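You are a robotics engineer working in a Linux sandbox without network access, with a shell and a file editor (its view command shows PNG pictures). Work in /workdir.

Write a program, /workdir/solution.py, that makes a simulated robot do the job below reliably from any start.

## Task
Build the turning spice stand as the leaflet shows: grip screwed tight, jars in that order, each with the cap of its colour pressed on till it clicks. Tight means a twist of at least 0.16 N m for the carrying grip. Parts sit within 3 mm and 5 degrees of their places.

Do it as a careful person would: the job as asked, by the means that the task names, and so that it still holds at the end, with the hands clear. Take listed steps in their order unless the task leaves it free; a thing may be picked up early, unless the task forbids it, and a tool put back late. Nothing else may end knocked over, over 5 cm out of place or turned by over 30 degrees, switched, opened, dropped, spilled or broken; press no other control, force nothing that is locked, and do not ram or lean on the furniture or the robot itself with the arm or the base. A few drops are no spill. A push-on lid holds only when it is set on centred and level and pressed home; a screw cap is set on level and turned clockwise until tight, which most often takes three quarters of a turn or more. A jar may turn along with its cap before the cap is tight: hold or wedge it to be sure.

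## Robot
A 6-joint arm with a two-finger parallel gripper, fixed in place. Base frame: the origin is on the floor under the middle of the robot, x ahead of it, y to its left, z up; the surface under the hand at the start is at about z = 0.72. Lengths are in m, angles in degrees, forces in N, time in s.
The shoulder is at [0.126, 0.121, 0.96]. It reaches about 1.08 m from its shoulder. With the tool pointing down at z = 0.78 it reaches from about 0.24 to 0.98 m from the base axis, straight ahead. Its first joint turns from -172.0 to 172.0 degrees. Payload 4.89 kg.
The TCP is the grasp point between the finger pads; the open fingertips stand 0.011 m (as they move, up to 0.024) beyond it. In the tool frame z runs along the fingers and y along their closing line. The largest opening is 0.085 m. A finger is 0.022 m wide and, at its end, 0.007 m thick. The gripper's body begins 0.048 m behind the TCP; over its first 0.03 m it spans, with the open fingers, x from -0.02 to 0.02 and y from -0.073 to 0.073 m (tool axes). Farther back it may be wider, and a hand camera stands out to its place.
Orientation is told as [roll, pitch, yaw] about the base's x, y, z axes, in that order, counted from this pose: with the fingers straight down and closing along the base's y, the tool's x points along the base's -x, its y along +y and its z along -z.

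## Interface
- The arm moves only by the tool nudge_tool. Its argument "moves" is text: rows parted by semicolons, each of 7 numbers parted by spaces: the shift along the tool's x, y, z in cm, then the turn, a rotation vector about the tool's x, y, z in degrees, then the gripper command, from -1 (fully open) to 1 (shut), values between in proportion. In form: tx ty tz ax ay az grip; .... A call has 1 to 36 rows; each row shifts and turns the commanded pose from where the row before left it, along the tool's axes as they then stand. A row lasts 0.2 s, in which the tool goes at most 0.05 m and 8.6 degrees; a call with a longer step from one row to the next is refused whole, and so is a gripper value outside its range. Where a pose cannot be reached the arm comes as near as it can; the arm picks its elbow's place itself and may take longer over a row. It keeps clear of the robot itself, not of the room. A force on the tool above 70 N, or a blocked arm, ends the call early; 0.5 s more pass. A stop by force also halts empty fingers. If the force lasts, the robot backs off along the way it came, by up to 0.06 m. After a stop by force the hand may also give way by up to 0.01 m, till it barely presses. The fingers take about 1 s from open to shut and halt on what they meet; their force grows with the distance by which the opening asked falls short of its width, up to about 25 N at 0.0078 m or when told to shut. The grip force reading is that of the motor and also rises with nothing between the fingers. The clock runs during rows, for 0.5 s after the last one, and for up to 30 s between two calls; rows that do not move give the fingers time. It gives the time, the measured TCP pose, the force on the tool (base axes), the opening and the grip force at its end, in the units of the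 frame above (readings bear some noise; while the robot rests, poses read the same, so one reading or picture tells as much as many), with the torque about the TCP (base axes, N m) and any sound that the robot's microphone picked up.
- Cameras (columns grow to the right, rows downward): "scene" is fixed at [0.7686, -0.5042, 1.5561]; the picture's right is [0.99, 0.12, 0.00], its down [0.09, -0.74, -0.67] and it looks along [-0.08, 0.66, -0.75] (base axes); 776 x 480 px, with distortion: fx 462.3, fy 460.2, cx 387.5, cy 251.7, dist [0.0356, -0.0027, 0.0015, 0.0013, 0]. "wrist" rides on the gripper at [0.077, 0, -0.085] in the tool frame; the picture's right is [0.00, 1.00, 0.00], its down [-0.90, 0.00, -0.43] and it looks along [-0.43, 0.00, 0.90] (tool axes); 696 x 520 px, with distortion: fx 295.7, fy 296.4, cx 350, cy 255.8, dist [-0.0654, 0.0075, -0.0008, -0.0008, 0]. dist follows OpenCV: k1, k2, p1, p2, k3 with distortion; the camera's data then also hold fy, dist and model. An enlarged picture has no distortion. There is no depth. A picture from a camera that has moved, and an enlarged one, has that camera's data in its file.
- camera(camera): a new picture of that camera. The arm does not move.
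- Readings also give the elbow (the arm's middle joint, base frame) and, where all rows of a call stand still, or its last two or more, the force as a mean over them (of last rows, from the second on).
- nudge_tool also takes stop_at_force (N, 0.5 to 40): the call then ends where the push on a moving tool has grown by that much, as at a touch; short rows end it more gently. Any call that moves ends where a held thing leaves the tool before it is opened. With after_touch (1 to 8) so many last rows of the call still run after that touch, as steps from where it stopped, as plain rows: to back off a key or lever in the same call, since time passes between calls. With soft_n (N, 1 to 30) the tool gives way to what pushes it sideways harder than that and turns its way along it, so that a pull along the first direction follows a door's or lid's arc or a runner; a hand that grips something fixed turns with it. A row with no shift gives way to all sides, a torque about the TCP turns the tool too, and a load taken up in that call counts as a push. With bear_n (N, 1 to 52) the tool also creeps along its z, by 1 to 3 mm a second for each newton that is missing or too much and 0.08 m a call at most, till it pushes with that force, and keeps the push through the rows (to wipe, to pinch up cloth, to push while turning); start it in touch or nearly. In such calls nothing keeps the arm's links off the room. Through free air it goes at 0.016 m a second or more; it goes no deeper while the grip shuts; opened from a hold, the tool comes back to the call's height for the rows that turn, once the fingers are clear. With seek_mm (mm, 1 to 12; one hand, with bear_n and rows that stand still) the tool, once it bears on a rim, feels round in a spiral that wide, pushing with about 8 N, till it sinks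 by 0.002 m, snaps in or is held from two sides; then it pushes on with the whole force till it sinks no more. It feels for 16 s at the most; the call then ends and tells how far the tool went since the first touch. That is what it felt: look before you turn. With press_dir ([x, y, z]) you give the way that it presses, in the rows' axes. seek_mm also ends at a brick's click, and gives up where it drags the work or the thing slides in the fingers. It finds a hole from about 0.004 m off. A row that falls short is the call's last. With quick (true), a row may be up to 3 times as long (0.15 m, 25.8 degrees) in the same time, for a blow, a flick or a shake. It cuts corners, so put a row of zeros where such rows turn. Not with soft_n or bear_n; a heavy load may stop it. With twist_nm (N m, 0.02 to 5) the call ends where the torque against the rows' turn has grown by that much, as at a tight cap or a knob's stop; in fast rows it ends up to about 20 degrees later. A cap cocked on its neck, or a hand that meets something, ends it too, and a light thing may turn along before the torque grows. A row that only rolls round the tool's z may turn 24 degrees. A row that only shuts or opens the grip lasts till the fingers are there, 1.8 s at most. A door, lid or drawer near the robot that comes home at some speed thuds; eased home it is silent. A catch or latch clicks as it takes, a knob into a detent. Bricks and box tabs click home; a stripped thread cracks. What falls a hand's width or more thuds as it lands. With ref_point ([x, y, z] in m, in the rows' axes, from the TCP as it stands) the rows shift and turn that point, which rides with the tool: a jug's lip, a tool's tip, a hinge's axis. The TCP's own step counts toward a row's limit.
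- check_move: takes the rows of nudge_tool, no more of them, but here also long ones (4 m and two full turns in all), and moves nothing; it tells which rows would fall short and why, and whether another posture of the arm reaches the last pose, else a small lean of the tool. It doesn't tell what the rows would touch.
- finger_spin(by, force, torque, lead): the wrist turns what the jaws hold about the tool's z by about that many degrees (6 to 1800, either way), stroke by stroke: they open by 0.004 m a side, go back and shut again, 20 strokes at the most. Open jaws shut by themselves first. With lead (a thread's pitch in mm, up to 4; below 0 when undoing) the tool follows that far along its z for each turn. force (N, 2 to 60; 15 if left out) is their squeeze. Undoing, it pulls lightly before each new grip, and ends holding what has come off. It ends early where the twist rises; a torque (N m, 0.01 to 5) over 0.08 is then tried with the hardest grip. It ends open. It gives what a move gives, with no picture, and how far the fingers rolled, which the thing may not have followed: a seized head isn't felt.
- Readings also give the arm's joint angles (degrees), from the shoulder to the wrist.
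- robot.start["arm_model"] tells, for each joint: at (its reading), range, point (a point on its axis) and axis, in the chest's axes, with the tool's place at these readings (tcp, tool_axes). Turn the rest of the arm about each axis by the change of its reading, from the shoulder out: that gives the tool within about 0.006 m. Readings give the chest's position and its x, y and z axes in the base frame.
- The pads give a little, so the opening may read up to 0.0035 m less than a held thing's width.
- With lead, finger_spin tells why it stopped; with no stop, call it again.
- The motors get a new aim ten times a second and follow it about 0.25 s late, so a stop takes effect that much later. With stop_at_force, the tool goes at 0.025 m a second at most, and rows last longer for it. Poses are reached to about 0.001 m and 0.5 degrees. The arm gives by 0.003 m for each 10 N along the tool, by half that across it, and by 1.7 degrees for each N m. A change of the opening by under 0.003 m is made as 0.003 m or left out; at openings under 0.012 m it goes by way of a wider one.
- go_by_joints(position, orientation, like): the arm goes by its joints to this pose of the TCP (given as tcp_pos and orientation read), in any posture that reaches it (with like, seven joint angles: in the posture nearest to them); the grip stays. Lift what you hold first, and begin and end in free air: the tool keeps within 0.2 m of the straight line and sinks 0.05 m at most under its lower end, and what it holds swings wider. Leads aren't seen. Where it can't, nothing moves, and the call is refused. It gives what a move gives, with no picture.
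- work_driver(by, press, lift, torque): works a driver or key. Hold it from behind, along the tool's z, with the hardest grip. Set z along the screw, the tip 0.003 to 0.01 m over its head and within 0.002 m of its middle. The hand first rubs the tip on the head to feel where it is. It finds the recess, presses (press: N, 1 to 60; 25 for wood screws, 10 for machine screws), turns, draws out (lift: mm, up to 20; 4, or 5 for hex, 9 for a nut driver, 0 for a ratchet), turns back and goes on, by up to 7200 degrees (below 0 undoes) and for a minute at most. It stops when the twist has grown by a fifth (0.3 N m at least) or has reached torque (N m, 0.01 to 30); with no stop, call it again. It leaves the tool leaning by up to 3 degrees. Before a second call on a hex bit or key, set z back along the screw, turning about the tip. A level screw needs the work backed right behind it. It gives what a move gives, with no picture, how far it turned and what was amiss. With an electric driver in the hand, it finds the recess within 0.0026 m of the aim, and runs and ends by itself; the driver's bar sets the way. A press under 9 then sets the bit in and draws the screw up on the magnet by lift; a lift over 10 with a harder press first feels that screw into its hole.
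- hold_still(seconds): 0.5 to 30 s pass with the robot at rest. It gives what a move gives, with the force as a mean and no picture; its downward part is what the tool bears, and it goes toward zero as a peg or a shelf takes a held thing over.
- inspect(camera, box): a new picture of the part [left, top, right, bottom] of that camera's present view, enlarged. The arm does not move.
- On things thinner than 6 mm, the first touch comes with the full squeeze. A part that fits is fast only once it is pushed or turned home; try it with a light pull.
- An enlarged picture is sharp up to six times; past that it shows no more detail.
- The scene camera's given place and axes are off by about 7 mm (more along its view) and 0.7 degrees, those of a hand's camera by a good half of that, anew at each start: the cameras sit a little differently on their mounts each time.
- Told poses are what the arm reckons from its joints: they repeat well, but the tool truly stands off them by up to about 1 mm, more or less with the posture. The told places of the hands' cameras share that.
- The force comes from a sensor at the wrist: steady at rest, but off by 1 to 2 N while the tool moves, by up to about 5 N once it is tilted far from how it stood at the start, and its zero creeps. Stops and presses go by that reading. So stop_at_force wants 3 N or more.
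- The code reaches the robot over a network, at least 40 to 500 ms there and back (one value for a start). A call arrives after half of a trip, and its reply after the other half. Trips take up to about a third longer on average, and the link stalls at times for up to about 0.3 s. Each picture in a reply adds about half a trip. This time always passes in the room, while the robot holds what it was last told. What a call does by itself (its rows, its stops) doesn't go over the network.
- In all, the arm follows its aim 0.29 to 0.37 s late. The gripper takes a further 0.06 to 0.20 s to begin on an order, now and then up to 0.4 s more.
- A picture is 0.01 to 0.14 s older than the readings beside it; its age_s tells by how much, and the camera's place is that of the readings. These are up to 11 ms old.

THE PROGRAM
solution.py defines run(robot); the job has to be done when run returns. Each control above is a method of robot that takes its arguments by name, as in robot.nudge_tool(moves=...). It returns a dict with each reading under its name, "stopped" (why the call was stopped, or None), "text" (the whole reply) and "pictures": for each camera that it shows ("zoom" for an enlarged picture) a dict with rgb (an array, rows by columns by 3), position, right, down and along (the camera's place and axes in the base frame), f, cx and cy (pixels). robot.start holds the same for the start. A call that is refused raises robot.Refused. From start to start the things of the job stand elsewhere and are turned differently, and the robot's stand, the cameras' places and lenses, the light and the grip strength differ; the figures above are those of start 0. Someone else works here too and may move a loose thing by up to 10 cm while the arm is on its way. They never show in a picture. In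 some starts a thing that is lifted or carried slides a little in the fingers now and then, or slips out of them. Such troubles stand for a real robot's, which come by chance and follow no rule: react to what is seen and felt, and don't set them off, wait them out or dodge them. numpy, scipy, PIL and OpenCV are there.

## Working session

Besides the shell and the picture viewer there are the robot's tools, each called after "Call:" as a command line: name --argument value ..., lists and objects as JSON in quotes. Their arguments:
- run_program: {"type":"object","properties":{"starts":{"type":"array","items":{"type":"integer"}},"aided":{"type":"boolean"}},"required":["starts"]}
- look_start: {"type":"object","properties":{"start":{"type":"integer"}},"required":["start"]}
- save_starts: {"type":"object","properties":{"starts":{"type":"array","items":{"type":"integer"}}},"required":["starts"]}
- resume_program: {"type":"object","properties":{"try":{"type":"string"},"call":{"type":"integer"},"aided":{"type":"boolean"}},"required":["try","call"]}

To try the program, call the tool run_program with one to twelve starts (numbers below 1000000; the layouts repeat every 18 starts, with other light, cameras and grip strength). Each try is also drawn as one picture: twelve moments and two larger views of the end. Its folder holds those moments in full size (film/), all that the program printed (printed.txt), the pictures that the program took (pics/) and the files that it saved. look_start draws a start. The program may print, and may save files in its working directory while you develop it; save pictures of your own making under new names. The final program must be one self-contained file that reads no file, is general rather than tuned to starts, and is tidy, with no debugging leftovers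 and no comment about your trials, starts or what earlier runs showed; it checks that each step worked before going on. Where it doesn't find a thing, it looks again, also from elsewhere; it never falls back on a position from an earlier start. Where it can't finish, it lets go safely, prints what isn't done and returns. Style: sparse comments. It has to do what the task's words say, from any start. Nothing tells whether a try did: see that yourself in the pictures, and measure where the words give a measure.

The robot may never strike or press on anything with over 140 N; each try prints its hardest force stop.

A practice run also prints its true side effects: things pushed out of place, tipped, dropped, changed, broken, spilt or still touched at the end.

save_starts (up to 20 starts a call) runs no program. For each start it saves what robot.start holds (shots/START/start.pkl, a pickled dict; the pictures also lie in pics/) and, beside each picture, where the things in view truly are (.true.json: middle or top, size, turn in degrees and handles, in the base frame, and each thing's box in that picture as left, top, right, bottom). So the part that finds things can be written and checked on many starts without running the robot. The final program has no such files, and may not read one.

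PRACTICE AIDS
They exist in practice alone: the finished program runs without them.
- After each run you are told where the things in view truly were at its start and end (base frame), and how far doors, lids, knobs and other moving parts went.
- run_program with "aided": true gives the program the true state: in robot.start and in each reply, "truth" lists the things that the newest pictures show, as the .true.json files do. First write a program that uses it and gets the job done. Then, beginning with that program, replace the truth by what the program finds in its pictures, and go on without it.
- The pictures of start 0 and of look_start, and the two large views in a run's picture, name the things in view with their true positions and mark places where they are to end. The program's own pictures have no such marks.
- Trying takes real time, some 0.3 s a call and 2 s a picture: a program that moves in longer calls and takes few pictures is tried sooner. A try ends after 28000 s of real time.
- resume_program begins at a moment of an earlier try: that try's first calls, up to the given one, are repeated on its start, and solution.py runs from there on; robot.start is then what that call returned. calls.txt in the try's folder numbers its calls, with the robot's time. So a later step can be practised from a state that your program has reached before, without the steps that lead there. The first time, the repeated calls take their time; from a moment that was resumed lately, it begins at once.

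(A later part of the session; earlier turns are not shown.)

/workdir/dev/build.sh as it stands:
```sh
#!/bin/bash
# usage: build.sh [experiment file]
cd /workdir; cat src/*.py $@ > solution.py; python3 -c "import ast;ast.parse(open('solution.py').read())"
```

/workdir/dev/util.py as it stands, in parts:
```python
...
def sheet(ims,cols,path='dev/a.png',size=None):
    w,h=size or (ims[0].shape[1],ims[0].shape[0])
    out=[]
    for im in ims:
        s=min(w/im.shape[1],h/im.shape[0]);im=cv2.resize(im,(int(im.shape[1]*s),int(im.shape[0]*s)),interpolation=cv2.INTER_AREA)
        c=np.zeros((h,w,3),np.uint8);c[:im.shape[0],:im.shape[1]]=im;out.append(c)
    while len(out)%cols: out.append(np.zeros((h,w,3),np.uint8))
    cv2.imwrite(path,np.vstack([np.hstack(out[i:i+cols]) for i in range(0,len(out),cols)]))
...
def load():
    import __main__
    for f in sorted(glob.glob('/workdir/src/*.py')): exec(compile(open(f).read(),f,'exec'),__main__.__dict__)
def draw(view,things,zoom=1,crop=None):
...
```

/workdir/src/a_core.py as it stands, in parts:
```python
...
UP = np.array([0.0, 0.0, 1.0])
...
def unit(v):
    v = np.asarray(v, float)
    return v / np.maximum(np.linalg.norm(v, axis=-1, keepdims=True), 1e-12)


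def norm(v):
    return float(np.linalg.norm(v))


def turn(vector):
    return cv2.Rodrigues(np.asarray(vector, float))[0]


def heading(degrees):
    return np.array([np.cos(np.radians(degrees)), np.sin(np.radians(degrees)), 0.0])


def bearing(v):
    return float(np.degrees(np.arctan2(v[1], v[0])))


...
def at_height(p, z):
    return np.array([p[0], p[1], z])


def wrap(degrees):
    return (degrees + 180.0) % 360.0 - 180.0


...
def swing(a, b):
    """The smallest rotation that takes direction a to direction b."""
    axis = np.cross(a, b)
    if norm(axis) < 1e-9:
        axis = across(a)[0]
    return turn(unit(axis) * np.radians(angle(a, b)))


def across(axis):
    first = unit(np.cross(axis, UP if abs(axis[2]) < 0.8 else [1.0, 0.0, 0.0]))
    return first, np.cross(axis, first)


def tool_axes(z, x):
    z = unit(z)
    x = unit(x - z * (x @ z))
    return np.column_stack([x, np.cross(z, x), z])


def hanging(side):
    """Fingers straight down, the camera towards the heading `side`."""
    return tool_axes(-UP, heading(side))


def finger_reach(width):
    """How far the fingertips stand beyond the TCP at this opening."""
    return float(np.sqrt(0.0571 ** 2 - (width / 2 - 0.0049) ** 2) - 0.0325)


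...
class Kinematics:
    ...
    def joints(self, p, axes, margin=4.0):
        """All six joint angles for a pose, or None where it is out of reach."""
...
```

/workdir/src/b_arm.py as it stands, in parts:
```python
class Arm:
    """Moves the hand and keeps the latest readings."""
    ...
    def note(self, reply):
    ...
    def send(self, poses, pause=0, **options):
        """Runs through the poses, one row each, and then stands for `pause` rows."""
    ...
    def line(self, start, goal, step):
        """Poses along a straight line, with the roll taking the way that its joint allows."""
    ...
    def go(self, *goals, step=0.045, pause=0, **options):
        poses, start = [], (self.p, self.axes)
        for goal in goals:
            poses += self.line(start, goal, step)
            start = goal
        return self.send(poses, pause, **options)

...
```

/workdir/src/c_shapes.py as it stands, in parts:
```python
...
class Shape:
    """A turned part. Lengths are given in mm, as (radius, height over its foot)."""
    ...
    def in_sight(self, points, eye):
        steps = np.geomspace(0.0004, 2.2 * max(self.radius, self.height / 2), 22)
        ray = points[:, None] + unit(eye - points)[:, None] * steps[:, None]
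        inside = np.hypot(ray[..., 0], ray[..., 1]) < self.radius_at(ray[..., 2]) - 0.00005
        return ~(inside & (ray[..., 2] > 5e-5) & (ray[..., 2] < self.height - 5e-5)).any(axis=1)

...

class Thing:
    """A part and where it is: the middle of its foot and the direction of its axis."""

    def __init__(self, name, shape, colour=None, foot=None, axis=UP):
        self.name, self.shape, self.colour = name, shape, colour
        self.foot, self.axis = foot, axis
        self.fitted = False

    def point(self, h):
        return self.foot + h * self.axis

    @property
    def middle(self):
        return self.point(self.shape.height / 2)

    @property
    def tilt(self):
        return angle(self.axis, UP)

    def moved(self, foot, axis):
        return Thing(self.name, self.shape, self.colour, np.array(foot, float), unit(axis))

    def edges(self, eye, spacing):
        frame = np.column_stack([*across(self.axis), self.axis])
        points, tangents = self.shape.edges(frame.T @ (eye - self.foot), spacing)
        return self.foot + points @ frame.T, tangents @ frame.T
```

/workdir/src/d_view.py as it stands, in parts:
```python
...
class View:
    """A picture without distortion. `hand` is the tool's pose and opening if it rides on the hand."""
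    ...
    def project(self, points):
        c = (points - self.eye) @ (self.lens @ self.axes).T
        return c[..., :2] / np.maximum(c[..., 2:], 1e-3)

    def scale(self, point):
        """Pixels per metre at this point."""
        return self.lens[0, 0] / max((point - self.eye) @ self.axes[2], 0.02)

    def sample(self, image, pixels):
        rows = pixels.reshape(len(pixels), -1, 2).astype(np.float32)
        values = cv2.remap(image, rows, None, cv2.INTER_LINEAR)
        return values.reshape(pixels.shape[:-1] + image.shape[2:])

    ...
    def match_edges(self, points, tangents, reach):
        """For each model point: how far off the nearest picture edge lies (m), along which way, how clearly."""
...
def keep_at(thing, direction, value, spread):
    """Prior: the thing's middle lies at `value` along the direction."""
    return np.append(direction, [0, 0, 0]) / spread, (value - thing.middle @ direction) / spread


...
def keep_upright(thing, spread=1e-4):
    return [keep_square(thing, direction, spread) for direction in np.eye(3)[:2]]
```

View /workdir/dev/a.png

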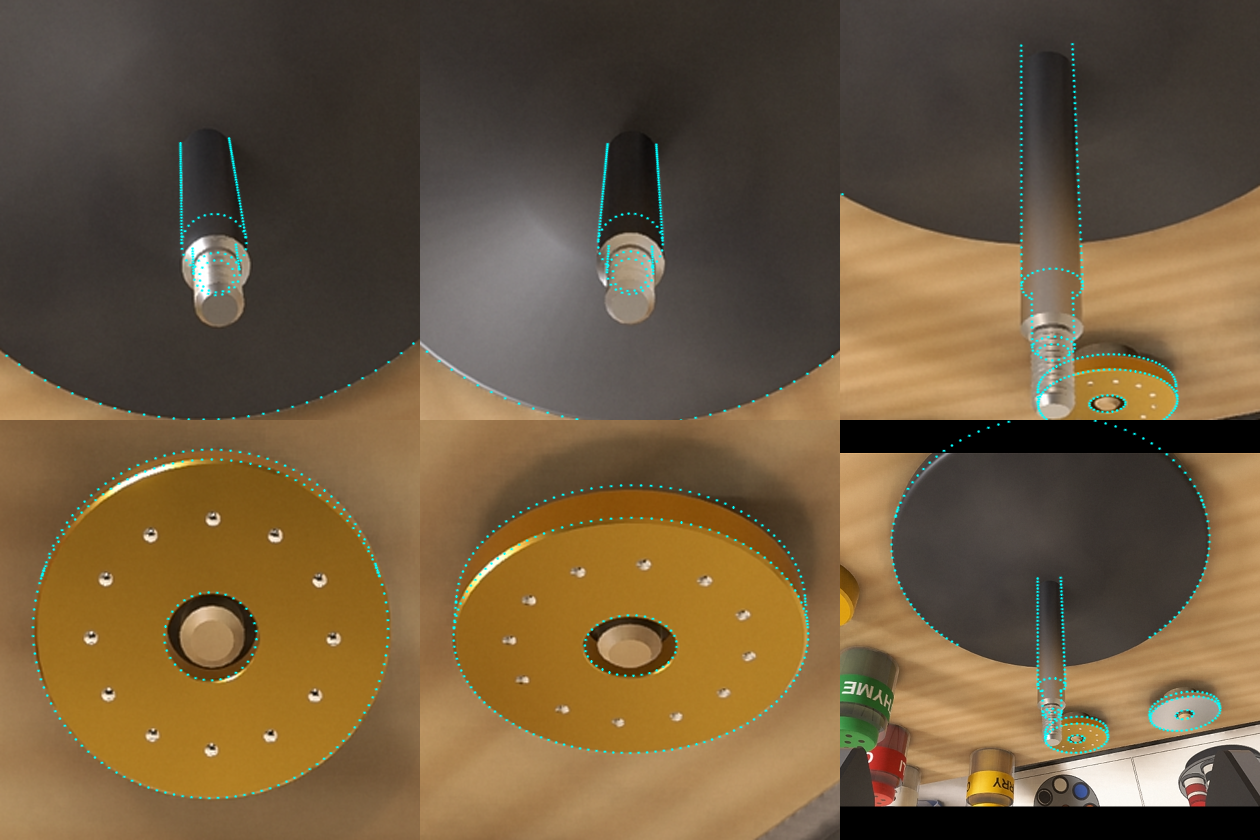

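```bash
cd /workdir; cat >> dev/util.py <<'E'
def ringfit(thing,views,r,h,reaches=(.0012,.0008,.0005,.0004,.0003,.0003)):
    import __main__ as M
    r/=1000;h/=1000
    for reach in reaches:
        A=[];b=[]
        for v in views:
            fr=np.column_stack([*M.across(thing.axis),thing.axis]);t=np.linspace(0,6.283,90,endpoint=False)
            rad=np.column_stack([np.cos(t),np.sin(t),0*t]);loc=rad*r+[0,0,h]
            s=thing.shape.in_sight(loc+rad*.0006+[0,0,.0003],fr.T@(v.eye-thing.foot))
            if s.sum()<4: continue
            P=thing.foot+loc[s]@fr.T;Tn=np.column_stack([-np.sin(t),np.cos(t),0*t])[s]@fr.T
            off,way,clear,seen=v.match_edges(P,Tn,reach)
            w=seen*clear/(1+(off/(.35*reach))**2)
            A.append(np.column_stack([(way*(rad[s]@fr.T)).sum(1),way@thing.axis])*w[:,None]);b.append(off*w)
        d=np.linalg.lstsq(np.vstack(A+[np.eye(2)*.3]),np.concatenate(b+[[0,0]]),rcond=None)[0];r+=d[0];h+=d[1]
    return round(r*1000,2),round(h*1000,2)
def side(thing,v,R,h0,h1,ppm):
    import __main__ as M
    u=M.unit(np.cross(thing.axis,v.eye-thing.foot))
    a,b=np.meshgrid(np.arange(-R,R,1/ppm),np.arange(h1,h0,-1/ppm))
    im=v.sample(v.image,v.project(thing.foot+(a[...,None]*u+b[...,None]*thing.axis)/1000))[:,:,::-1].clip(0,255).astype(np.uint8).copy()
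    for h in range(0,h1,10):
        y=int((h1-h)*ppm);cv2.line(im,(0,y),(im.shape[1],y),(255,255,255),1);cv2.putText(im,str(h),(0,y-2),0,.4,(0,255,255))
    for r in range(-R//5*5,R,5):
        x=int((r+R)*ppm);cv2.line(im,(x,0),(x,im.shape[0]),(255,255,0) if r%10==0 else (120,120,0),1)
    return im
E
cat > dev/cal2.py <<'E'
from util import *;load()
L=pickle.load(open('runs/003_start14/log.pkl','rb'));m=np.load('dev/m14.npy')
V=[View(l['pic'],(l['p'],l['axes'],l['width']),m) for l in L[:36]]
base=Thing('b',Shape([(80, 0), (80, 9), (79, 10), (6, 10.01), (6, 90), (4, 92), (4, 108), (3, 109)],[(80,9)]),foot=np.array([0.5736,0.2347,0.728]))
for r,h in ((80,9),(80,0),(79,12),(6,12),(6,90),(4,108),(3,109)): print((r,h),ringfit(base,V[1:12:2],r,h))
def up(z): return lambda t: keep_upright(t)+[keep_at(t,UP,z+t.shape.height/2,.0001)]
out=[side(base,V[11],16,0,115,5)]
for name,sh,c,i,rings in (('ring',BALL_RING,[.7189,.3163,.74],13,[(25,.5),(25,5.5),(24.4,6),(6.5,6)]),('collar',COLLAR,[.373,.713,.728],17,[(13,.5),(13,15.5),(12.4,16),(6.5,16)]),('tt',TURNTABLE,[.336,.448,.728],25,[(100,4),(99,5),(14,40),(15,40),(6.5,40),(15,4)]),
   ('jar',JAR,[.797,.172,.728],29,[(21,1),(21,22),(21,38),(21,47),(17,50),(17,52),(17,59),(16,60),(2,60)]),('cap',CAP,[.747,-.073,.728],33,[(21,0),(21,14.5),(19.5,16)])):
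    t=Thing(name,sh,foot=np.array(c));vs=[V[i],V[i+2]]
    print(name,fit([t],vs,[.004,.004,.002,.002,.001,.001,.0005,.0005],up(c[2])),t.foot.round(4))
    print([ringfit(t,vs,r,h) for r,h in rings])
    if name in('jar',): out.append(side(t,V[i+2],26,-15,80,6))
    if name in('jar','tt'): out.append(draw(V[i+2],[t],crop=.045 if name=='jar' else .11))
g=Thing('g',GRIP,foot=np.array([.445,.580,.743])+heading(46)*.039,axis=unit(-heading(46)+[0,0,.035]))
print(fit([g],[V[21],V[23]],[.004,.004,.002,.002,.001,.001,.0005,.0005]),g.middle,g.axis)
print([ringfit(g,[V[21],V[23]],r,h) for r,h in ((12,0),(12,16),(10,78))])
out.append(side(g,V[21],20,-5,85,6.4))
H=max(o.shape[0] for o in out)
cv2.imwrite('dev/a.png',np.hstack([np.pad(o,((0,H-o.shape[0]),(0,4),(0,0))) for o in out]))
E
python3 dev/cal2.py
```

```text
(80, 9) (np.float64(79.83), np.float64(9.11))
(80, 0) (np.float64(80.14), np.float64(1.74))
(79, 12) (np.float64(79.65), np.float64(9.49))
(6, 12) (np.float64(5.9), np.float64(12.88))
(6, 90) (np.float64(6.03), np.float64(88.83))
(4, 108) (np.float64(3.71), np.float64(108.12))
(3, 109) (np.float64(2.98), np.float64(108.42))
ring [0.88760423] [0.7187 0.3164 0.7401]
[(np.float64(25.06), np.float64(1.02)), (np.float64(25.07), np.float64(5.96)), (np.float64(24.5), np.float64(6.45)), (np.float64(6.45), np.float64(6.38))]
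collar [0.94654457] [0.373  0.7115 0.728 ]
[(np.float64(13.09), np.float64(0.97)), (np.float64(13.02), np.float64(15.95)), (np.float64(12.54), np.float64(16.58)), (np.float64(6.49), np.float64(16.27))]
tt [0.39827757] [0.336 0.447 0.728]
[(np.float64(99.8), np.float64(4.18)), (np.float64(99.06), np.float64(4.9)), (np.float64(14.48), np.float64(40.92)), (np.float64(14.98), np.float64(40.52)), (np.float64(6.19), np.float64(40.79)), (np.float64(15.07), np.float64(3.6))]
jar [0.66753039] [0.7967 0.1722 0.728 ]
[(np.float64(21.04), np.float64(1.85)), (np.float64(21.11), np.float64(22.36)), (np.float64(21.29), np.float64(38.46)), (np.float64(21.15), np.float64(46.73)), (np.float64(16.9), np.float64(51.26)), (np.float64(17.12), np.float64(52.82)), (np.float64(16.95), np.float64(58.87)), (np.float64(15.98), np.float64(60.78)), (np.float64(1.87), np.float64(61.04))]
cap [0.793224] [ 0.7467 -0.0731  0.7281]
[(np.float64(21.27), np.float64(0.9)), (np.float64(21.01), np.float64(14.75)), (np.float64(19.52), np.float64(16.5))]
[0.66865111] [0.44498146 0.57914976 0.74362199] [-0.68824083 -0.72491514  0.02868094]
[(np.float64(12.19), np.float64(0.28)), (np.float64(12.12), np.float64(16.77)), (np.float64(9.31), np.float64(77.86))]
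```

View /workdir/dev/a.png

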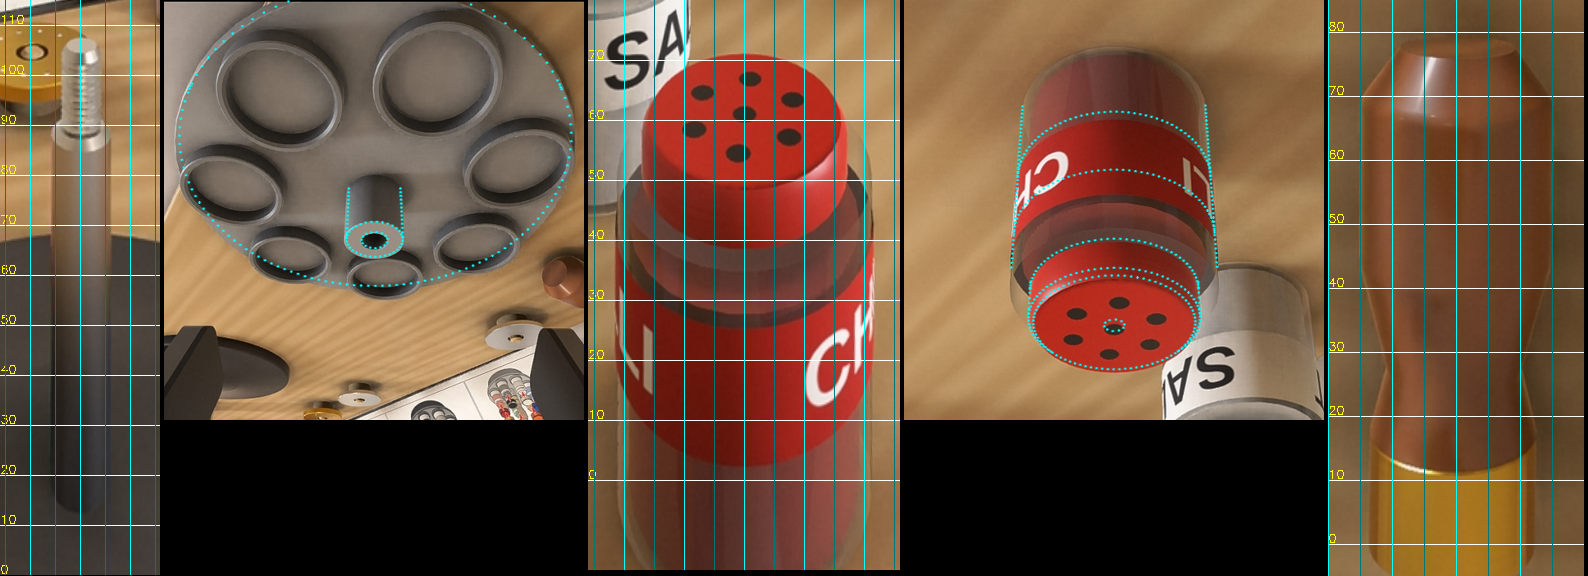

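```bash
cd /workdir; sed -i 's/return round(r\*1000,2),round(h\*1000,2)/return float(round(r*1000,2)),float(round(h*1000,2))/' dev/util.py; cat > dev/cal2.py <<'E'
from util import *;load()
L=pickle.load(open('runs/003_start14/log.pkl','rb'));m=np.load('dev/m14.npy')
V=[View(l['pic'],(l['p'],l['axes'],l['width']),m) for l in L[:36]]
def up(z): return lambda t: keep_upright(t)+[keep_at(t,UP,z+t.shape.height/2,.0001)]
base=Thing('b',Shape([(80, 0), (80, 9), (79, 10), (6, 10.01), (6, 88), (4, 90), (4, 105), (3, 106)],[(80,9)]),foot=np.array([0.5736,0.2347,0.728]))
print([ringfit(base,V[1:12:2],r,h) for r,h in ((6,14),(6,88),(4,105),(3,106))])
j=Thing('j',JAR,foot=np.array([0.7967,0.1722,0.7286]))
print([ringfit(j,[V[29],V[31]],r,h) for r,h in ((21,24),(21,25),(21,43),(21,44),(21,50),(17,50),(17,59),(16,60))])
t=Thing('t',Shape([(15,0),(15,40)],[(14.7,40),(6.3,40)]),foot=np.array([.336,.447,.7285]));vs=[V[25],V[27]]
print(fit([t],vs,[.002,.001,.0005,.0005],up(.7286)),t.foot)
print([ringfit(t,vs,r,h) for r,h in ((100,0),(100,5),(100,6),(100,8),(15,6),(15,8))])
PK=Shape([(26,0),(26,14)],[(26,14),(23,14)])
best=max(((sum(fit([Thing('p',PK,foot=t.foot+.076*heading(a+k*360/7))],vs[:1],[.001])[0] for k in range(7)),a) for a in range(0,52,2)));print(best)
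ps=[]
for k in range(7):
    p=Thing('p',PK,foot=t.foot+.076*heading(best[1]+k*360/7));q=fit([p],vs,[.003,.002,.001,.001,.0005],keep_upright);ps.append(p)
    d=p.foot-t.foot;print(q.round(2),round(norm(d[:2])*1000,2),round(bearing(d),1),round(d[2]*1000,2),[ringfit(p,vs,r,h) for r,h in ((26,14),(23,14),(26,6))])
sheet([draw(v,ps+[t]) for v in vs],2)
E
python3 dev/cal2.py
```

```text
[(5.91, 14.8), (6.02, 88.62), (4.0, 104.76), (3.01, 106.27)]
[(21.27, 24.02), (21.08, 23.79), (21.3, 44.15), (21.27, 44.12), (21.06, 50.05), (16.96, 50.98), (16.78, 59.15), (15.98, 60.25)]
[0.90088022] [0.33611976 0.44679222 0.72865152]
[(100.05, -0.06), (100.21, 4.8), (100.13, 5.72), (100.39, 7.86), (14.95, 6.22), (14.97, 8.45)]
(np.float64(2.8935360941124295), 50)
[0.43] 76.05 49.9 -0.38 [(26.0, 14.03), (22.9, 13.91), (26.26, 6.58)]
[0.43] 76.06 101.6 0.28 [(25.99, 14.13), (23.01, 13.99), (25.97, 5.91)]
[0.43] 75.98 152.7 -0.1 [(26.04, 14.14), (22.98, 14.25), (25.83, 5.93)]
[0.45] 75.92 -155.9 -0.08 [(26.04, 14.14), (22.93, 13.97), (26.0, 5.52)]
[0.43] 76.13 -104.3 -0.72 [(25.91, 13.84), (23.05, 13.76), (25.84, 5.6)]
[0.47] 76.17 -52.9 -0.4 [(25.93, 13.95), (23.02, 14.07), (26.09, 6.14)]
[0.36] 76.09 -1.2 -0.09 [(25.87, 13.88), (23.04, 13.9), (26.09, 6.07)]
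```

View /workdir/dev/a.png

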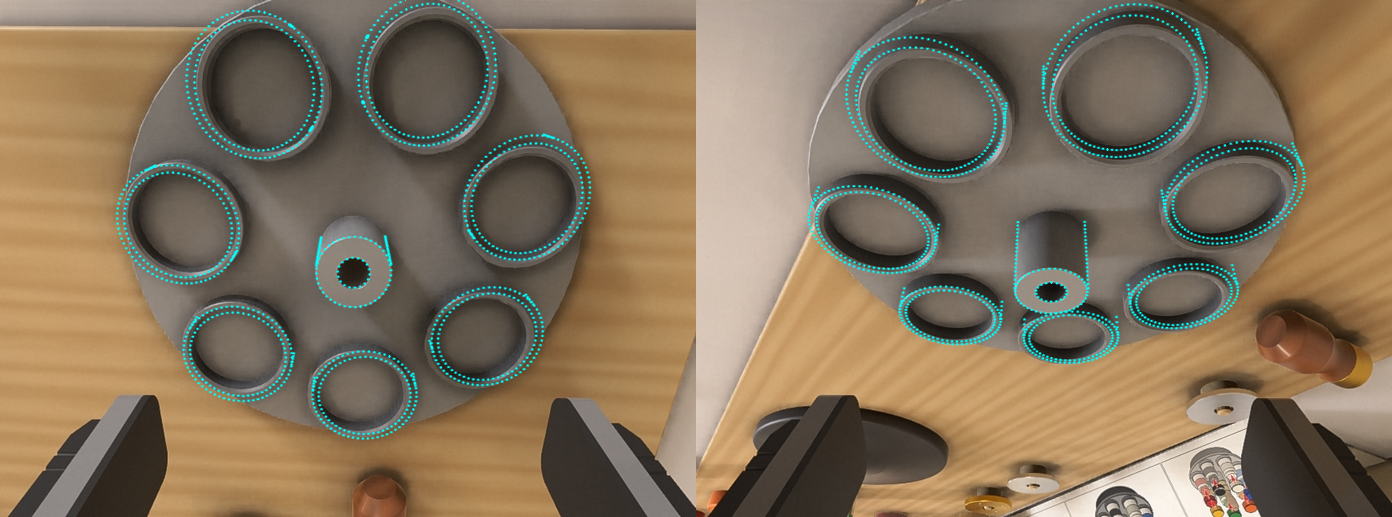

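```bash
cd /workdir; cat > dev/cal2.py <<'E'
from util import *;load()
L=pickle.load(open('runs/003_start14/log.pkl','rb'));m=np.load('dev/m14.npy')
V=[View(l['pic'],(l['p'],l['axes'],l['width']),m) for l in L[:36]]
vs=[V[25],V[27]];c=np.array([0.33612,0.44679,0.72865])
G=[]
for v in vs:
    g=cv2.GaussianBlur(v.image.mean(2),(0,0),.8);G.append(np.sqrt(np.hypot(cv2.Sobel(g,5,1,0),cv2.Sobel(g,5,0,1))))
t=np.linspace(0,6.283,40,endpoint=False);ci=np.column_stack([np.cos(t),np.sin(t),0*t])
res=[]
for P in np.arange(.069,.077,.001):
 for h in np.arange(.010,.022,.001):
  for a in np.arange(47,54,.5):
   cs=np.array([c+P*heading(a+k*360/7)+h*UP for k in range(7)])
   rs=np.arange(.020,.029,.0005)
   X=cs[None,:,None]+rs[:,None,None,None]*ci
   s=sum(v.sample(g,v.project(X)).mean((1,2)) for v,g in zip(vs,G))
   res.append((s.max(),P,h,a,s.round(1)))
res.sort(key=lambda r:-r[0]);print([np.round(r[:4],3) for r in res[:4]]);print(dict(zip((rs*1000).round(1).tolist(),res[0][4].tolist())))
_,P,h,a,_=res[0]
PK=Shape([(26,0),(26,h*1000)],[(26,h*1000),(22.5,h*1000)])
ps=[]
for k in range(7):
    p=Thing('p',PK,foot=c+P*heading(a+k*360/7));q=fit([p],vs,[.001,.001,.0005],keep_upright);ps.append(p)
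    d=p.foot-c;print(q.round(2),round(norm(d[:2])*1000,2),round(bearing(d),1),round(d[2]*1000,2),[ringfit(p,vs,r,hh) for r,hh in ((26,h*1000),(22.5,h*1000),(26,8))])
sheet([draw(v,ps,crop=(ps[5].point(.01),.045)) for v in vs],2)
E
python3 dev/cal2.py
```

```text
[array([1.8548e+01, 7.3000e-02, 1.6000e-02, 4.8000e+01]), array([1.7887e+01, 7.3000e-02, 1.6000e-02, 4.7500e+01]), array([1.7154e+01, 7.3000e-02, 1.5000e-02, 4.8000e+01]), array([1.6997e+01, 7.3000e-02, 1.5000e-02, 4.7500e+01])]
{20.0: 8.0, 20.5: 8.699999809265137, 21.0: 11.199999809265137, 21.5: 16.0, 22.0: 18.5, 22.5: 15.199999809265137, 23.0: 13.100000381469727, 23.5: 13.399999618530273, 24.0: 13.300000190734863, 24.5: 14.0, 25.0: 15.600000381469727, 25.5: 15.5, 26.0: 12.5, 26.5: 9.5, 27.0: 8.100000381469727, 27.5: 7.599999904632568, 28.0: 7.599999904632568, 28.5: 7.800000190734863}
[0.38] 73.09 48.1 0.06 [(25.71, 16.51), (22.12, 15.64), (25.89, 8.92)]
[0.44] 72.98 99.5 -0.13 [(25.5, 17.1), (22.04, 16.37), (25.7, 7.55)]
[0.6] 72.96 150.9 -0.09 [(25.66, 16.96), (22.33, 16.01), (25.9, 7.56)]
[0.53] 72.94 -157.5 -0.32 [(25.65, 16.54), (22.54, 15.39), (25.54, 8.22)]
[0.52] 72.79 -106.1 -0.19 [(25.84, 16.26), (22.28, 15.59), (25.94, 8.64)]
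[0.44] 73.0 -54.6 -0.15 [(25.91, 16.14), (22.21, 15.56), (25.85, 8.52)]
[0.42] 72.86 -3.3 0.01 [(25.75, 16.25), (22.23, 15.46), (25.95, 9.06)]
```

View /workdir/dev/a.png

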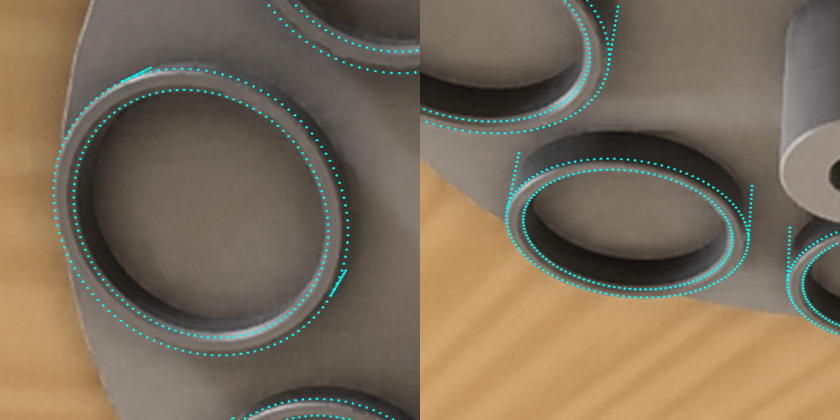

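```bash
cd /workdir; python3 - <<'E'
s=open('src/c_shapes.py').read()
a=s.index('BASE = ');b=s.index('class Thing')
s=s[:a]+'''BASE = Shape([(80, 0), (80, 9), (78, 10), (6, 14), (6, 88.5), (4, 90), (4, 105), (3, 106)],
             [(80, 1.5), (79.8, 9), (6, 88.5), (3, 106)])
WASHER = Shape([(25, 0), (25, 4)], [(25, 0.5), (25, 3.5), (24.5, 4), (6.5, 4)], [(0, 4, "steel")], bore=6.5)
BALL_RING = Shape([(25, 0), (25, 6)], [(25, 0.5), (25, 5.5), (24.5, 6), (6.5, 6)], [(0, 6, "brass")], bore=6.5)
TURNTABLE = Shape([(100, 0), (100, 8), (15, 8.01), (15, 40)],
                  [(100, 0.5), (100, 7.6), (15, 8.01), (14.8, 39.8), (6.5, 40)], [(0, 40, "grey")], bore=6.5)
POCKET = Shape([(25.5, 0), (25.5, 9)], [(25.5, 0.2), (25.4, 8.3), (22.1, 8.3)])
COLLAR = Shape([(13, 0), (13, 16)], [(13, 0.5), (13, 15.5), (12.5, 16), (6.5, 16), (6.5, 0)],
               [(0, 16, "brass")], bore=6.5)
GRIP = Shape([(12, 0), (12, 16), (10.6, 26), (14.5, 42), (14.8, 69), (9.5, 78)],
             [(12, 0.3), (12, 16), (9.5, 78), (4, 0)], [(0, 16, "brass"), (16, 78, "brown")])
JAR = Shape([(21, 0), (21, 49.5), (17, 50), (17, 58.5), (16, 60)],
            [(21, 1), (21.2, 24), (21.2, 44), (17, 50.5), (17, 58.7), (16, 60), (1.9, 60)],
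            [(24, 44, "own"), (51, 60, "own")])
CAP = Shape([(21, 0), (21, 14.3), (19.5, 16)], [(21, 0.3), (21, 14.3), (19.5, 16)], [(0, 16, "own")])

DECK, PITCH, SHOULDER = 0.008, 0.073, 0.090


'''+s[b:]
open('src/c_shapes.py','w').write(s)
E
cat > dev/e2.py <<'E'

import pickle,time
LOG=[]
def run(robot):
    arm=Arm(robot);t0=time.time()
    TR=robot.start['truth']
    ex,ey=heading(-45),heading(45)
    m=np.array([-4.95e-3,-1.93e-3,0,*np.radians([.11,.18,-.41])])
    def P(*a): print(round(time.time()-t0),*a,flush=True)
    def brief(r): return ' | '.join(l for l in r['text'].split('\n') if not l.startswith(('chest','elbow','joint','orient')))
    def look(X,r,tag=''):
        if not LOG:
            pic=robot.camera(camera='wrist')['pictures']['wrist'];LOG.append(dict(tag='first',pic=pic,p=arm.p,axes=arm.axes,width=arm.width))
        l=LOG[0];v=View(l['pic'],(l['p'],l['axes'],0),m)
        Xl=l['p']+l['axes']@arm.axes.T@(X-arm.p);u=v.project(Xl);h=max(r*v.scale(Xl),44)
        rep=robot.inspect(camera='wrist',box=[int(max(0,u[0]-h*1.33)),int(max(0,u[1]-h)),int(min(696,u[0]+h*1.33)),int(min(520,u[1]+h))])
        pic=rep['pictures']['zoom'];LOG.append(dict(tag=tag,pic=pic,p=arm.p,axes=arm.axes,width=arm.width,truth=rep.get('truth')))
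        return View(pic,(arm.p,arm.axes,arm.width),m)
    def truth(name): return [(t['centre'],t['tilt'],t['yaw']) for t in LOG[-1]['truth'] if t['name']==name]
    def settle(p,axes,n=2):
        out=[]
        for i in range(n):
            arm.go((p,axes),pause=1);out.append((((arm.p-p)*1000).round(1).tolist(),round(norm(cv2.Rodrigues(arm.axes.T@axes)[0])*57.3,2)))
        P('  settle',out)
    def travel(p,axes,z=.93):
        arm.go((at_height(arm.p,max(z,arm.p[2])),arm.axes),(at_height(p,max(z,p[2])),axes),(p,axes),pause=1)
    def get(name,shape,i=0):
        t=[t for t in TR if t['name']==name][i]
        return Thing(name,shape,foot=np.array(t['centre'])-UP*shape.height/2)
    RS=[.003,.003,.002,.001,.001,.0005,.0005]
    def pick(t,tip,w,side=225):
        ax=hanging(side);arm.opening=w+.016
        travel(t.point(t.shape.height+.055),ax)
        z=t.middle[2]
        q=fit([t],[look(t.middle,.035,'pre '+t.name)],RS,lambda t:keep_upright(t)+[keep_at(t,UP,z,.0003)])
        p=t.point(tip+finger_reach(w))
        arm.go((p+.02*UP,ax));settle(p,ax)
        arm.opening=0;r=arm.send([],1);P('grasp',t.name,q,brief(r))
        loc=t.moved(arm.axes.T@(t.foot-arm.p),arm.axes.T@t.axis)
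        arm.go((p+.03*UP,ax),step=.01)
        return loc
    def inhand(loc):
        t=loc.moved(arm.p+arm.axes@loc.foot,arm.axes@loc.axis);y=arm.axes[:,1]
        q=fit([t],[look(t.middle,.035,'held '+t.name)],RS)
        new=t.moved(arm.axes.T@(t.foot-arm.p),arm.axes.T@t.axis)
        P('  inhand',q.round(2),(loc.foot*1000).round(2),(new.foot*1000).round(2),new.axis.round(3))
        return new
    post=np.array([0.5736,0.2347,0.728])
    def thread(loc,z,w):
        ax=hanging(225);travel(at_height(post,.842)-ax@loc.foot,ax)
        loc=inhand(loc);loc.foot[1]=0
        settle(at_height(post,.838)-ax@loc.foot,ax)
        r=arm.go((at_height(post,z)-ax@loc.foot,ax),step=.005,stop_at_force=6);P('down',(arm.p+arm.axes@loc.foot).round(4),brief(r))
        arm.opening=w+.012;r=arm.send([],3);P('open',brief(r))
        arm.go((at_height(arm.p,.89),ax));look(at_height(post,.77),.06,'after');P(truth(loc.name))
    thread(pick(get('bearing washer',WASHER,0),-.0015,.05),.746,.05)
    thread(pick(get('ball ring',BALL_RING),-.001,.05),.752,.05)
    thread(pick(get('bearing washer',WASHER,1),-.0015,.05),.758,.05)
    thread(pick(get('turntable',TURNTABLE),.015,.03),.75,.03)
    thread(pick(get('brass collar',COLLAR),.003,.026),.79,.026)
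    g=Thing('carrying grip',GRIP,foot=np.array([0.44498,0.57915,0.7436]),axis=unit([-0.688,-0.725,0.0287]));g.foot=g.foot-g.axis*.039
    ax=tool_axes(-UP-g.axis,UP);c=g.point(.055);p=c-ax[:,2]*(finger_reach(.029)-.007)
    arm.opening=.045;travel(p-.05*ax[:,2],ax);arm.go((p,ax),step=.01);arm.opening=0;P('grasp grip',brief(arm.send([],1)))
    loc=g.moved(arm.axes.T@(g.foot-arm.p),arm.axes.T@g.axis)
    arm.go((p+.1*UP,ax));loc=inhand(loc)
    spot=at_height(post-.25*ex+.0*ey,.728)
    ax2=swing(arm.axes@loc.axis,UP)@arm.axes
    ax2=turn(UP*np.radians(wrap(30-bearing(ax2[:,2]))))@ax2
    P(ax2.round(2),arm.model.joints(spot-ax2@loc.foot,ax2))
    travel(spot+.02*UP-ax2@loc.foot,ax2,.88);loc=inhand(loc)
    r=arm.go((spot-.003*UP-ax2@loc.foot,ax2),step=.003,stop_at_force=4);P('stand',(arm.p+arm.axes@loc.foot).round(4),brief(r))
    arm.opening=.05;arm.send([],3);arm.go((arm.p-.06*arm.axes[:,2],arm.axes))
    g=g.moved(spot,UP)
    loc=pick(g,.040,.029);P(truth(g.name))
    ax=hanging(225);travel(at_height(post,.842)-ax@loc.foot,ax,.96)
    loc=inhand(loc);loc.foot[1]=0
    settle(at_height(post,.838)-ax@loc.foot,ax)
    r=arm.go((at_height(post,.812)-ax@loc.foot,ax),step=.003,stop_at_force=5);P('down',(arm.p+arm.axes@loc.foot).round(4),brief(r))
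    for i in range(2):
        r=arm.note(robot.finger_spin(by=1800,force=20,torque=.25,lead=1.25));P('spin',(arm.p+arm.axes@loc.foot).round(4),brief(r))
        look(at_height(post,.85),.06,'spun');P(truth(g.name))
    arm.opening=.06;arm.go((at_height(arm.p,.97),arm.axes));look(at_height(post,.77),.12,'table');P(truth('turntable'))
    pickle.dump(LOG,open('log.pkl','wb'))
E
dev/build.sh dev/e2.py
```

```text
(no output)
```

Call:
run_program --starts '[14]' --aided true

```text
start 14: the program crashed; ended at 110 s after 76 calls; force stops 0; side effects: none; picture: runs/004_start14/film.png
truly, at the start (base frame, m): bearing washer middle [0.658, 0.375, 0.742], turned -45.0 degrees; ball ring middle [0.718, 0.315, 0.743], turned -45.0 degrees; bearing washer middle [0.515, 0.536, 0.742], turned -45.0 degrees; turntable middle [0.336, 0.446, 0.748], turned -68.0 degrees; brass collar middle [0.373, 0.711, 0.736], turned -2.0 degrees; salt jar middle [0.875, 0.193, 0.758], turned -30.0 degrees; pepper jar middle [0.6, -0.005, 0.75], turned -148.0 degrees; chilli jar middle [0.796, 0.171, 0.758], turned 164.0 degrees; curry jar middle [0.81, 0.271, 0.758], turned 42.0 degrees; thyme jar middle [0.699, 0.15, 0.758], turned -122.0 degrees; ginger jar middle [0.973, 0.057, 0.758], turned 155.0 degrees; toothpick jar middle [0.91, 0.013, 0.758], turned -141.0 degrees; carrying grip middle [0.445, 0.578, 0.743], turned 46.0 degrees; white jar cap middle [0.755, 0.057, 0.736], turned -45.0 degrees; black jar cap middle [0.449, 0.068, 0.728], turned -60.0 degrees; red jar cap middle [0.746, -0.074, 0.736], turned -180.0 degrees
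truly, at the end (base frame, m): bearing washer middle [0.652, 0.393, 0.741], turned -41.0 degrees; ball ring middle [0.573, 0.234, 0.749], turned -45.0 degrees; bearing washer middle [0.573, 0.234, 0.754], turned -44.0 degrees; turntable middle [0.387, 0.43, 0.748], turned -66.0 degrees; brass collar middle [0.573, 0.234, 0.764], turned -16.0 degrees; salt jar middle [0.875, 0.193, 0.758], turned -30.0 degrees; pepper jar middle [0.6, -0.005, 0.75], turned -148.0 degrees; chilli jar middle [0.796, 0.171, 0.758], turned 164.0 degrees; curry jar middle [0.81, 0.271, 0.758], turned 42.0 degrees; thyme jar middle [0.699, 0.15, 0.758], turned -122.0 degrees; ginger jar middle [0.973, 0.057, 0.758], turned 155.0 degrees; toothpick jar middle [0.91, 0.013, 0.758], turned -141.0 degrees; carrying grip middle [0.445, 0.578, 0.743], turned 46.0 degrees; white jar cap middle [0.755, 0.057, 0.736], turned -45.0 degrees; black jar cap middle [0.449, 0.068, 0.728], turned -60.0 degrees; red jar cap middle [0.746, -0.074, 0.736], turned -180.0 degrees
0.006  0.031 -0.999]
123   settle [([0.5, -0.6, 0.8], 0.32), ([-0.4, 0.0, -0.4], 0.2)]
126 down [0.5731 0.2351 0.8127] time: 83.8 | tcp_pos: [0.5709, 0.233, 0.8568] | ft_force: [0.5, -1.0, 0.7] | wrist_torque: [0.13, 0.02, 0.0] | gripper_width: 0.0 | finger_force: 17.1 | stopped in row 8: the force on the tool changed by as much as was asked; the commanded pose now lies on the row's line, as far along as the tool got
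129 open time: 85.8 | tcp_pos: [0.5708, 0.233, 0.8567] | ft_force: [-0.1, -0.8, -0.2] | mean force: [-0.16, -0.73, 0.17] | wrist_torque: [0.11, -0.01, 0.0] | gripper_width: 0.0425 | finger_force: 0.1
132 [([0.387, 0.43, 0.748], 0, -66.0)]
142   settle [([0.0, -0.1, 0.1], 0.1), ([0.0, 0.0, 0.2], 0.1)]
144 grasp brass collar [0.90641632] time: 95.8 | tcp_pos: [0.3734, 0.7118, 0.7554] | ft_force: [0.4, -1.1, -0.1] | mean force: [0.55, -1.1, 0.09] | wrist_torque: [0.17, 0.07, 0.01] | gripper_width: 0.0259 | finger_force: 28.7
156   inhand [0.96] [8.000e-02 1.000e-02 2.727e+01] [ 0.47  0.1  26.11] [-0.003 -0.005 -1.   ]
161   settle [([-0.2, 0.7, 0.6], 0.3), ([0.5, -0.0, -0.7], 0.3)]
166 down [0.5739 0.235  0.7906] time: 107.0 | tcp_pos: [0.5743, 0.2351, 0.8167] | ft_force: [0.1, -0.4, -1.1] | wrist_torque: [0.06, 0.02, 0.01] | gripper_width: 0.0256 | finger_force: 29.1
168 open time: 108.5 | tcp_pos: [0.5743, 0.2351, 0.8168] | ft_force: [0.2, -0.2, -0.3] | mean force: [0.26, -0.27, -0.56] | wrist_torque: [0.04, 0.03, 0.01] | gripper_width: 0.0376 | finger_force: 0.1
172 [([0.573, 0.234, 0.764], 0, -16.0)]
Traceback (most recent call last):
  File "solution.py", line 490, in run
    arm.opening=.045;travel(p-.05*ax[:,2],ax);arm.go((p,ax),step=.01);arm.opening=0;P('grasp grip',brief(arm.send([],1)))
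                     ~~~~~~^^^^^^^^^^^^^^^^^^
  File "solution.py", line 453, in travel
    arm.go((at_height(arm.p,max(z,arm.p[2])),arm.axes),(at_height(p,max(z,p[2])),axes),(p,axes),pause=1)
    ~~~~~~^^^^^^^^^^^^^^^^^^^^^^^^^^^^^^^^^^^^^^^^^^^^^^^^^^^^^^^^^^^^^^^^^^^^^^^^^^^^^^^^^^^^^^^^^^^^^^
  File "solution.py", line 202, in go
    poses += self.line(start, goal, step)
             ~~~~~~~~~^^^^^^^^^^^^^^^^^^^
  File "solution.py", line 181, in line
    raise Trouble("a pose is out of reach")
<run_path>.Trouble: a pose is out of reach
```

```bash
cd /workdir; cut -c1-420 runs/004*start14/printed.txt | sed 's/wrist_torque/tq/; s/gripper_width/w/; s/finger_force/ff/; s/tcp_pos/p/; s/ft_force/f/' | head -52
```

```text
11   settle [([0.6, -0.5, 0.6], 0.32), ([-0.4, 0.1, -0.5], 0.3)]
14 grasp bearing washer [0.96742922] time: 9.1 | p: [0.6587, 0.3769, 0.7592] | f: [0.0, -0.9, 0.7] | mean force: [0.18, -0.85, 0.59] | tq: [0.15, 0.03, 0.0] | w: 0.05 | ff: 28.3
21   inhand [0.43] [ 1.0e-02 -4.0e-01  1.9e+01] [-0.85 -0.31 19.68] [ 0.022 -0.044 -0.999]
24   settle [([-0.1, -0.3, -0.4], 0.25), ([0.1, -0.1, -0.4], 0.33)]
26 down [0.5736 0.2346 0.8372] time: 16.3 | p: [0.5731, 0.2339, 0.8569] | f: [1.1, -0.5, 0.2] | tq: [0.06, 0.16, 0.0] | w: 0.0 | ff: 22.7 | stopped in row 3: the force on the tool changed by as much as was asked; the commanded pose now lies on the row's line, as far along as the tool got
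28 open time: 18.7 | p: [0.5731, 0.234, 0.8569] | f: [0.5, -0.7, 0.1] | mean force: [0.64, -0.58, 0.1] | tq: [0.1, 0.08, 0.0] | w: 0.0619 | ff: 0.0
31 [([0.652, 0.393, 0.741], 29, -41.0), ([0.515, 0.536, 0.742], 0, -45.0)]
39   settle [([-0.2, -0.2, 0.0], 0.3), ([-0.2, -0.2, 0.1], 0.2)]
41 grasp ball ring [0.76390324] time: 28.2 | p: [0.7189, 0.3164, 0.7603] | f: [0.0, -0.1, -0.3] | mean force: [-0.03, -0.17, -0.07] | tq: [0.02, 0.02, 0.01] | w: 0.05 | ff: 28.5
51   inhand [0.97] [-2.300e-01  1.000e-02  2.016e+01] [ 0.29 -0.   18.73] [-0.004 -0.009 -1.   ]
54   settle [([0.4, -0.1, 0.6], 0.3), ([0.3, -0.1, 0.3], 0.42)]
59 down [0.5737 0.2345 0.7661] time: 39.1 | p: [0.5739, 0.2348, 0.7848] | f: [-1.0, -0.4, 1.0] | tq: [0.03, -0.03, 0.0] | w: 0.05 | ff: 28.7 | stopped in row 17: the force on the tool changed by as much as was asked; the commanded pose now lies on the row's line, as far along as the tool got
63 open time: 40.8 | p: [0.5739, 0.2348, 0.7848] | f: [-0.2, 0.0, -0.3] | mean force: [-0.25, -0.1, -0.21] | tq: [0.0, -0.02, 0.0] | w: 0.0619 | ff: 0.0
65 [([0.573, 0.234, 0.749], 0, -45.0)]
73   settle [([-0.1, -0.1, 0.4], 0.3), ([-0.2, -0.1, 0.1], 0.3)]
76 grasp bearing washer [0.96370248] time: 50.9 | p: [0.5155, 0.537, 0.7599] | f: [0.3, -0.3, 0.0] | mean force: [0.33, -0.36, -0.17] | tq: [0.03, 0.08, -0.01] | w: 0.05 | ff: 28.4
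85   inhand [0.98] [-0.18  0.1  19.64] [ 0.14 -0.13 18.44] [ 0.    -0.008 -1.   ]
89   settle [([0.1, 0.0, -0.1], 0.25), ([0.2, 0.1, -0.3], 0.46)]
95 down [0.5736 0.2353 0.7664] time: 62.3 | p: [0.5736, 0.2354, 0.7848] | f: [-0.2, -0.7, 1.6] | tq: [0.1, -0.02, 0.01] | w: 0.05 | ff: 28.5 | stopped in row 16: the force on the tool changed by as much as was asked; the commanded pose now lies on the row's line, as far along as the tool got
98 open time: 64.0 | p: [0.5736, 0.2354, 0.7848] | f: [0.0, -0.5, 0.7] | mean force: [0.04, -0.49, 0.79] | tq: [0.08, -0.01, 0.01] | w: 0.0619 | ff: 0.0
101 [([0.652, 0.393, 0.741], 29, -41.0), ([0.573, 0.234, 0.754], 0, -44.0)]
110   settle [([-0.5, -0.6, -0.1], 0.42), ([-0.1, 0.3, 0.3], 0.14)]
112 grasp turntable [0.16981883] time: 74.3 | p: [0.3354, 0.4463, 0.7687] | f: [-1.0, -1.9, 6.6] | mean force: [-0.29, -1.38, 2.91] | tq: [0.07, -0.01, -0.03] | w: 0.0 | ff: 19.0
120   inhand [0.3] [ 0.05 -0.17 40.7 ] [-3.04 -1.36 44.12] [ 0.006  0.031 -0.999]
123   settle [([0.5, -0.6, 0.8], 0.32), ([-0.4, 0.0, -0.4], 0.2)]
126 down [0.5731 0.2351 0.8127] time: 83.8 | p: [0.5709, 0.233, 0.8568] | f: [0.5, -1.0, 0.7] | tq: [0.13, 0.02, 0.0] | w: 0.0 | ff: 17.1 | stopped in row 8: the force on the tool changed by as much as was asked; the commanded pose now lies on the row's line, as far along as the tool got
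129 open time: 85.8 | p: [0.5708, 0.233, 0.8567] | f: [-0.1, -0.8, -0.2] | mean force: [-0.16, -0.73, 0.17] | tq: [0.11, -0.01, 0.0] | w: 0.0425 | ff: 0.1
132 [([0.387, 0.43, 0.748], 0, -66.0)]
142   settle [([0.0, -0.1, 0.1], 0.1), ([0.0, 0.0, 0.2], 0.1)]
144 grasp brass collar [0.90641632] time: 95.8 | p: [0.3734, 0.7118, 0.7554] | f: [0.4, -1.1, -0.1] | mean force: [0.55, -1.1, 0.09] | tq: [0.17, 0.07, 0.01] | w: 0.0259 | ff: 28.7
156   inhand [0.96] [8.000e-02 1.000e-02 2.727e+01] [ 0.47  0.1  26.11] [-0.003 -0.005 -1.   ]
161   settle [([-0.2, 0.7, 0.6], 0.3), ([0.5, -0.0, -0.7], 0.3)]
166 down [0.5739 0.235  0.7906] time: 107.0 | p: [0.5743, 0.2351, 0.8167] | f: [0.1, -0.4, -1.1] | tq: [0.06, 0.02, 0.01] | w: 0.0256 | ff: 29.1
168 open time: 108.5 | p: [0.5743, 0.2351, 0.8168] | f: [0.2, -0.2, -0.3] | mean force: [0.26, -0.27, -0.56] | tq: [0.04, 0.03, 0.01] | w: 0.0376 | ff: 0.1
172 [([0.573, 0.234, 0.764], 0, -16.0)]
Traceback (most recent call last):
  File "solution.py", line 490, in run
    arm.opening=.045;travel(p-.05*ax[:,2],ax);arm.go((p,ax),step=.01);arm.opening=0;P('grasp grip',brief(arm.send([],1)))
                     ~~~~~~^^^^^^^^^^^^^^^^^^
  File "solution.py", line 453, in travel
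    arm.go((at_height(arm.p,max(z,arm.p[2])),arm.axes),(at_height(p,max(z,p[2])),axes),(p,axes),pause=1)
    ~~~~~~^^^^^^^^^^^^^^^^^^^^^^^^^^^^^^^^^^^^^^^^^^^^^^^^^^^^^^^^^^^^^^^^^^^^^^^^^^^^^^^^^^^^^^^^^^^^^^
  File "solution.py", line 202, in go
    poses += self.line(start, goal, step)
             ~~~~~~~~~^^^^^^^^^^^^^^^^^^^
  File "solution.py", line 181, in line
    raise Trouble("a pose is out of reach")
<run_path>.Trouble: a pose is out of reach
```

```bash
cd /workdir; ls runs/004_start14/pics | grep png | tr '\n' ' '; python3 -c "
import sys;sys.path.insert(0,'dev')
from util import *
f=sorted(glob.glob('runs/004_start14/pics/*zoom.png'))
sheet([cv2.imread(f[i]) for i in (0,1,4,5,9,13)],3,size=(400,300))"
```

```text
000_scene.png 000_wrist.png 002_wrist.png 003_zoom.png 012_zoom.png 019_zoom.png 021_zoom.png 030_zoom.png 037_zoom.png 040_zoom.png 048_zoom.png 056_zoom.png 059_zoom.png 067_zoom.png 075_zoom.png 078_zoom.png 086_zoom.png 094_zoom.png 
```

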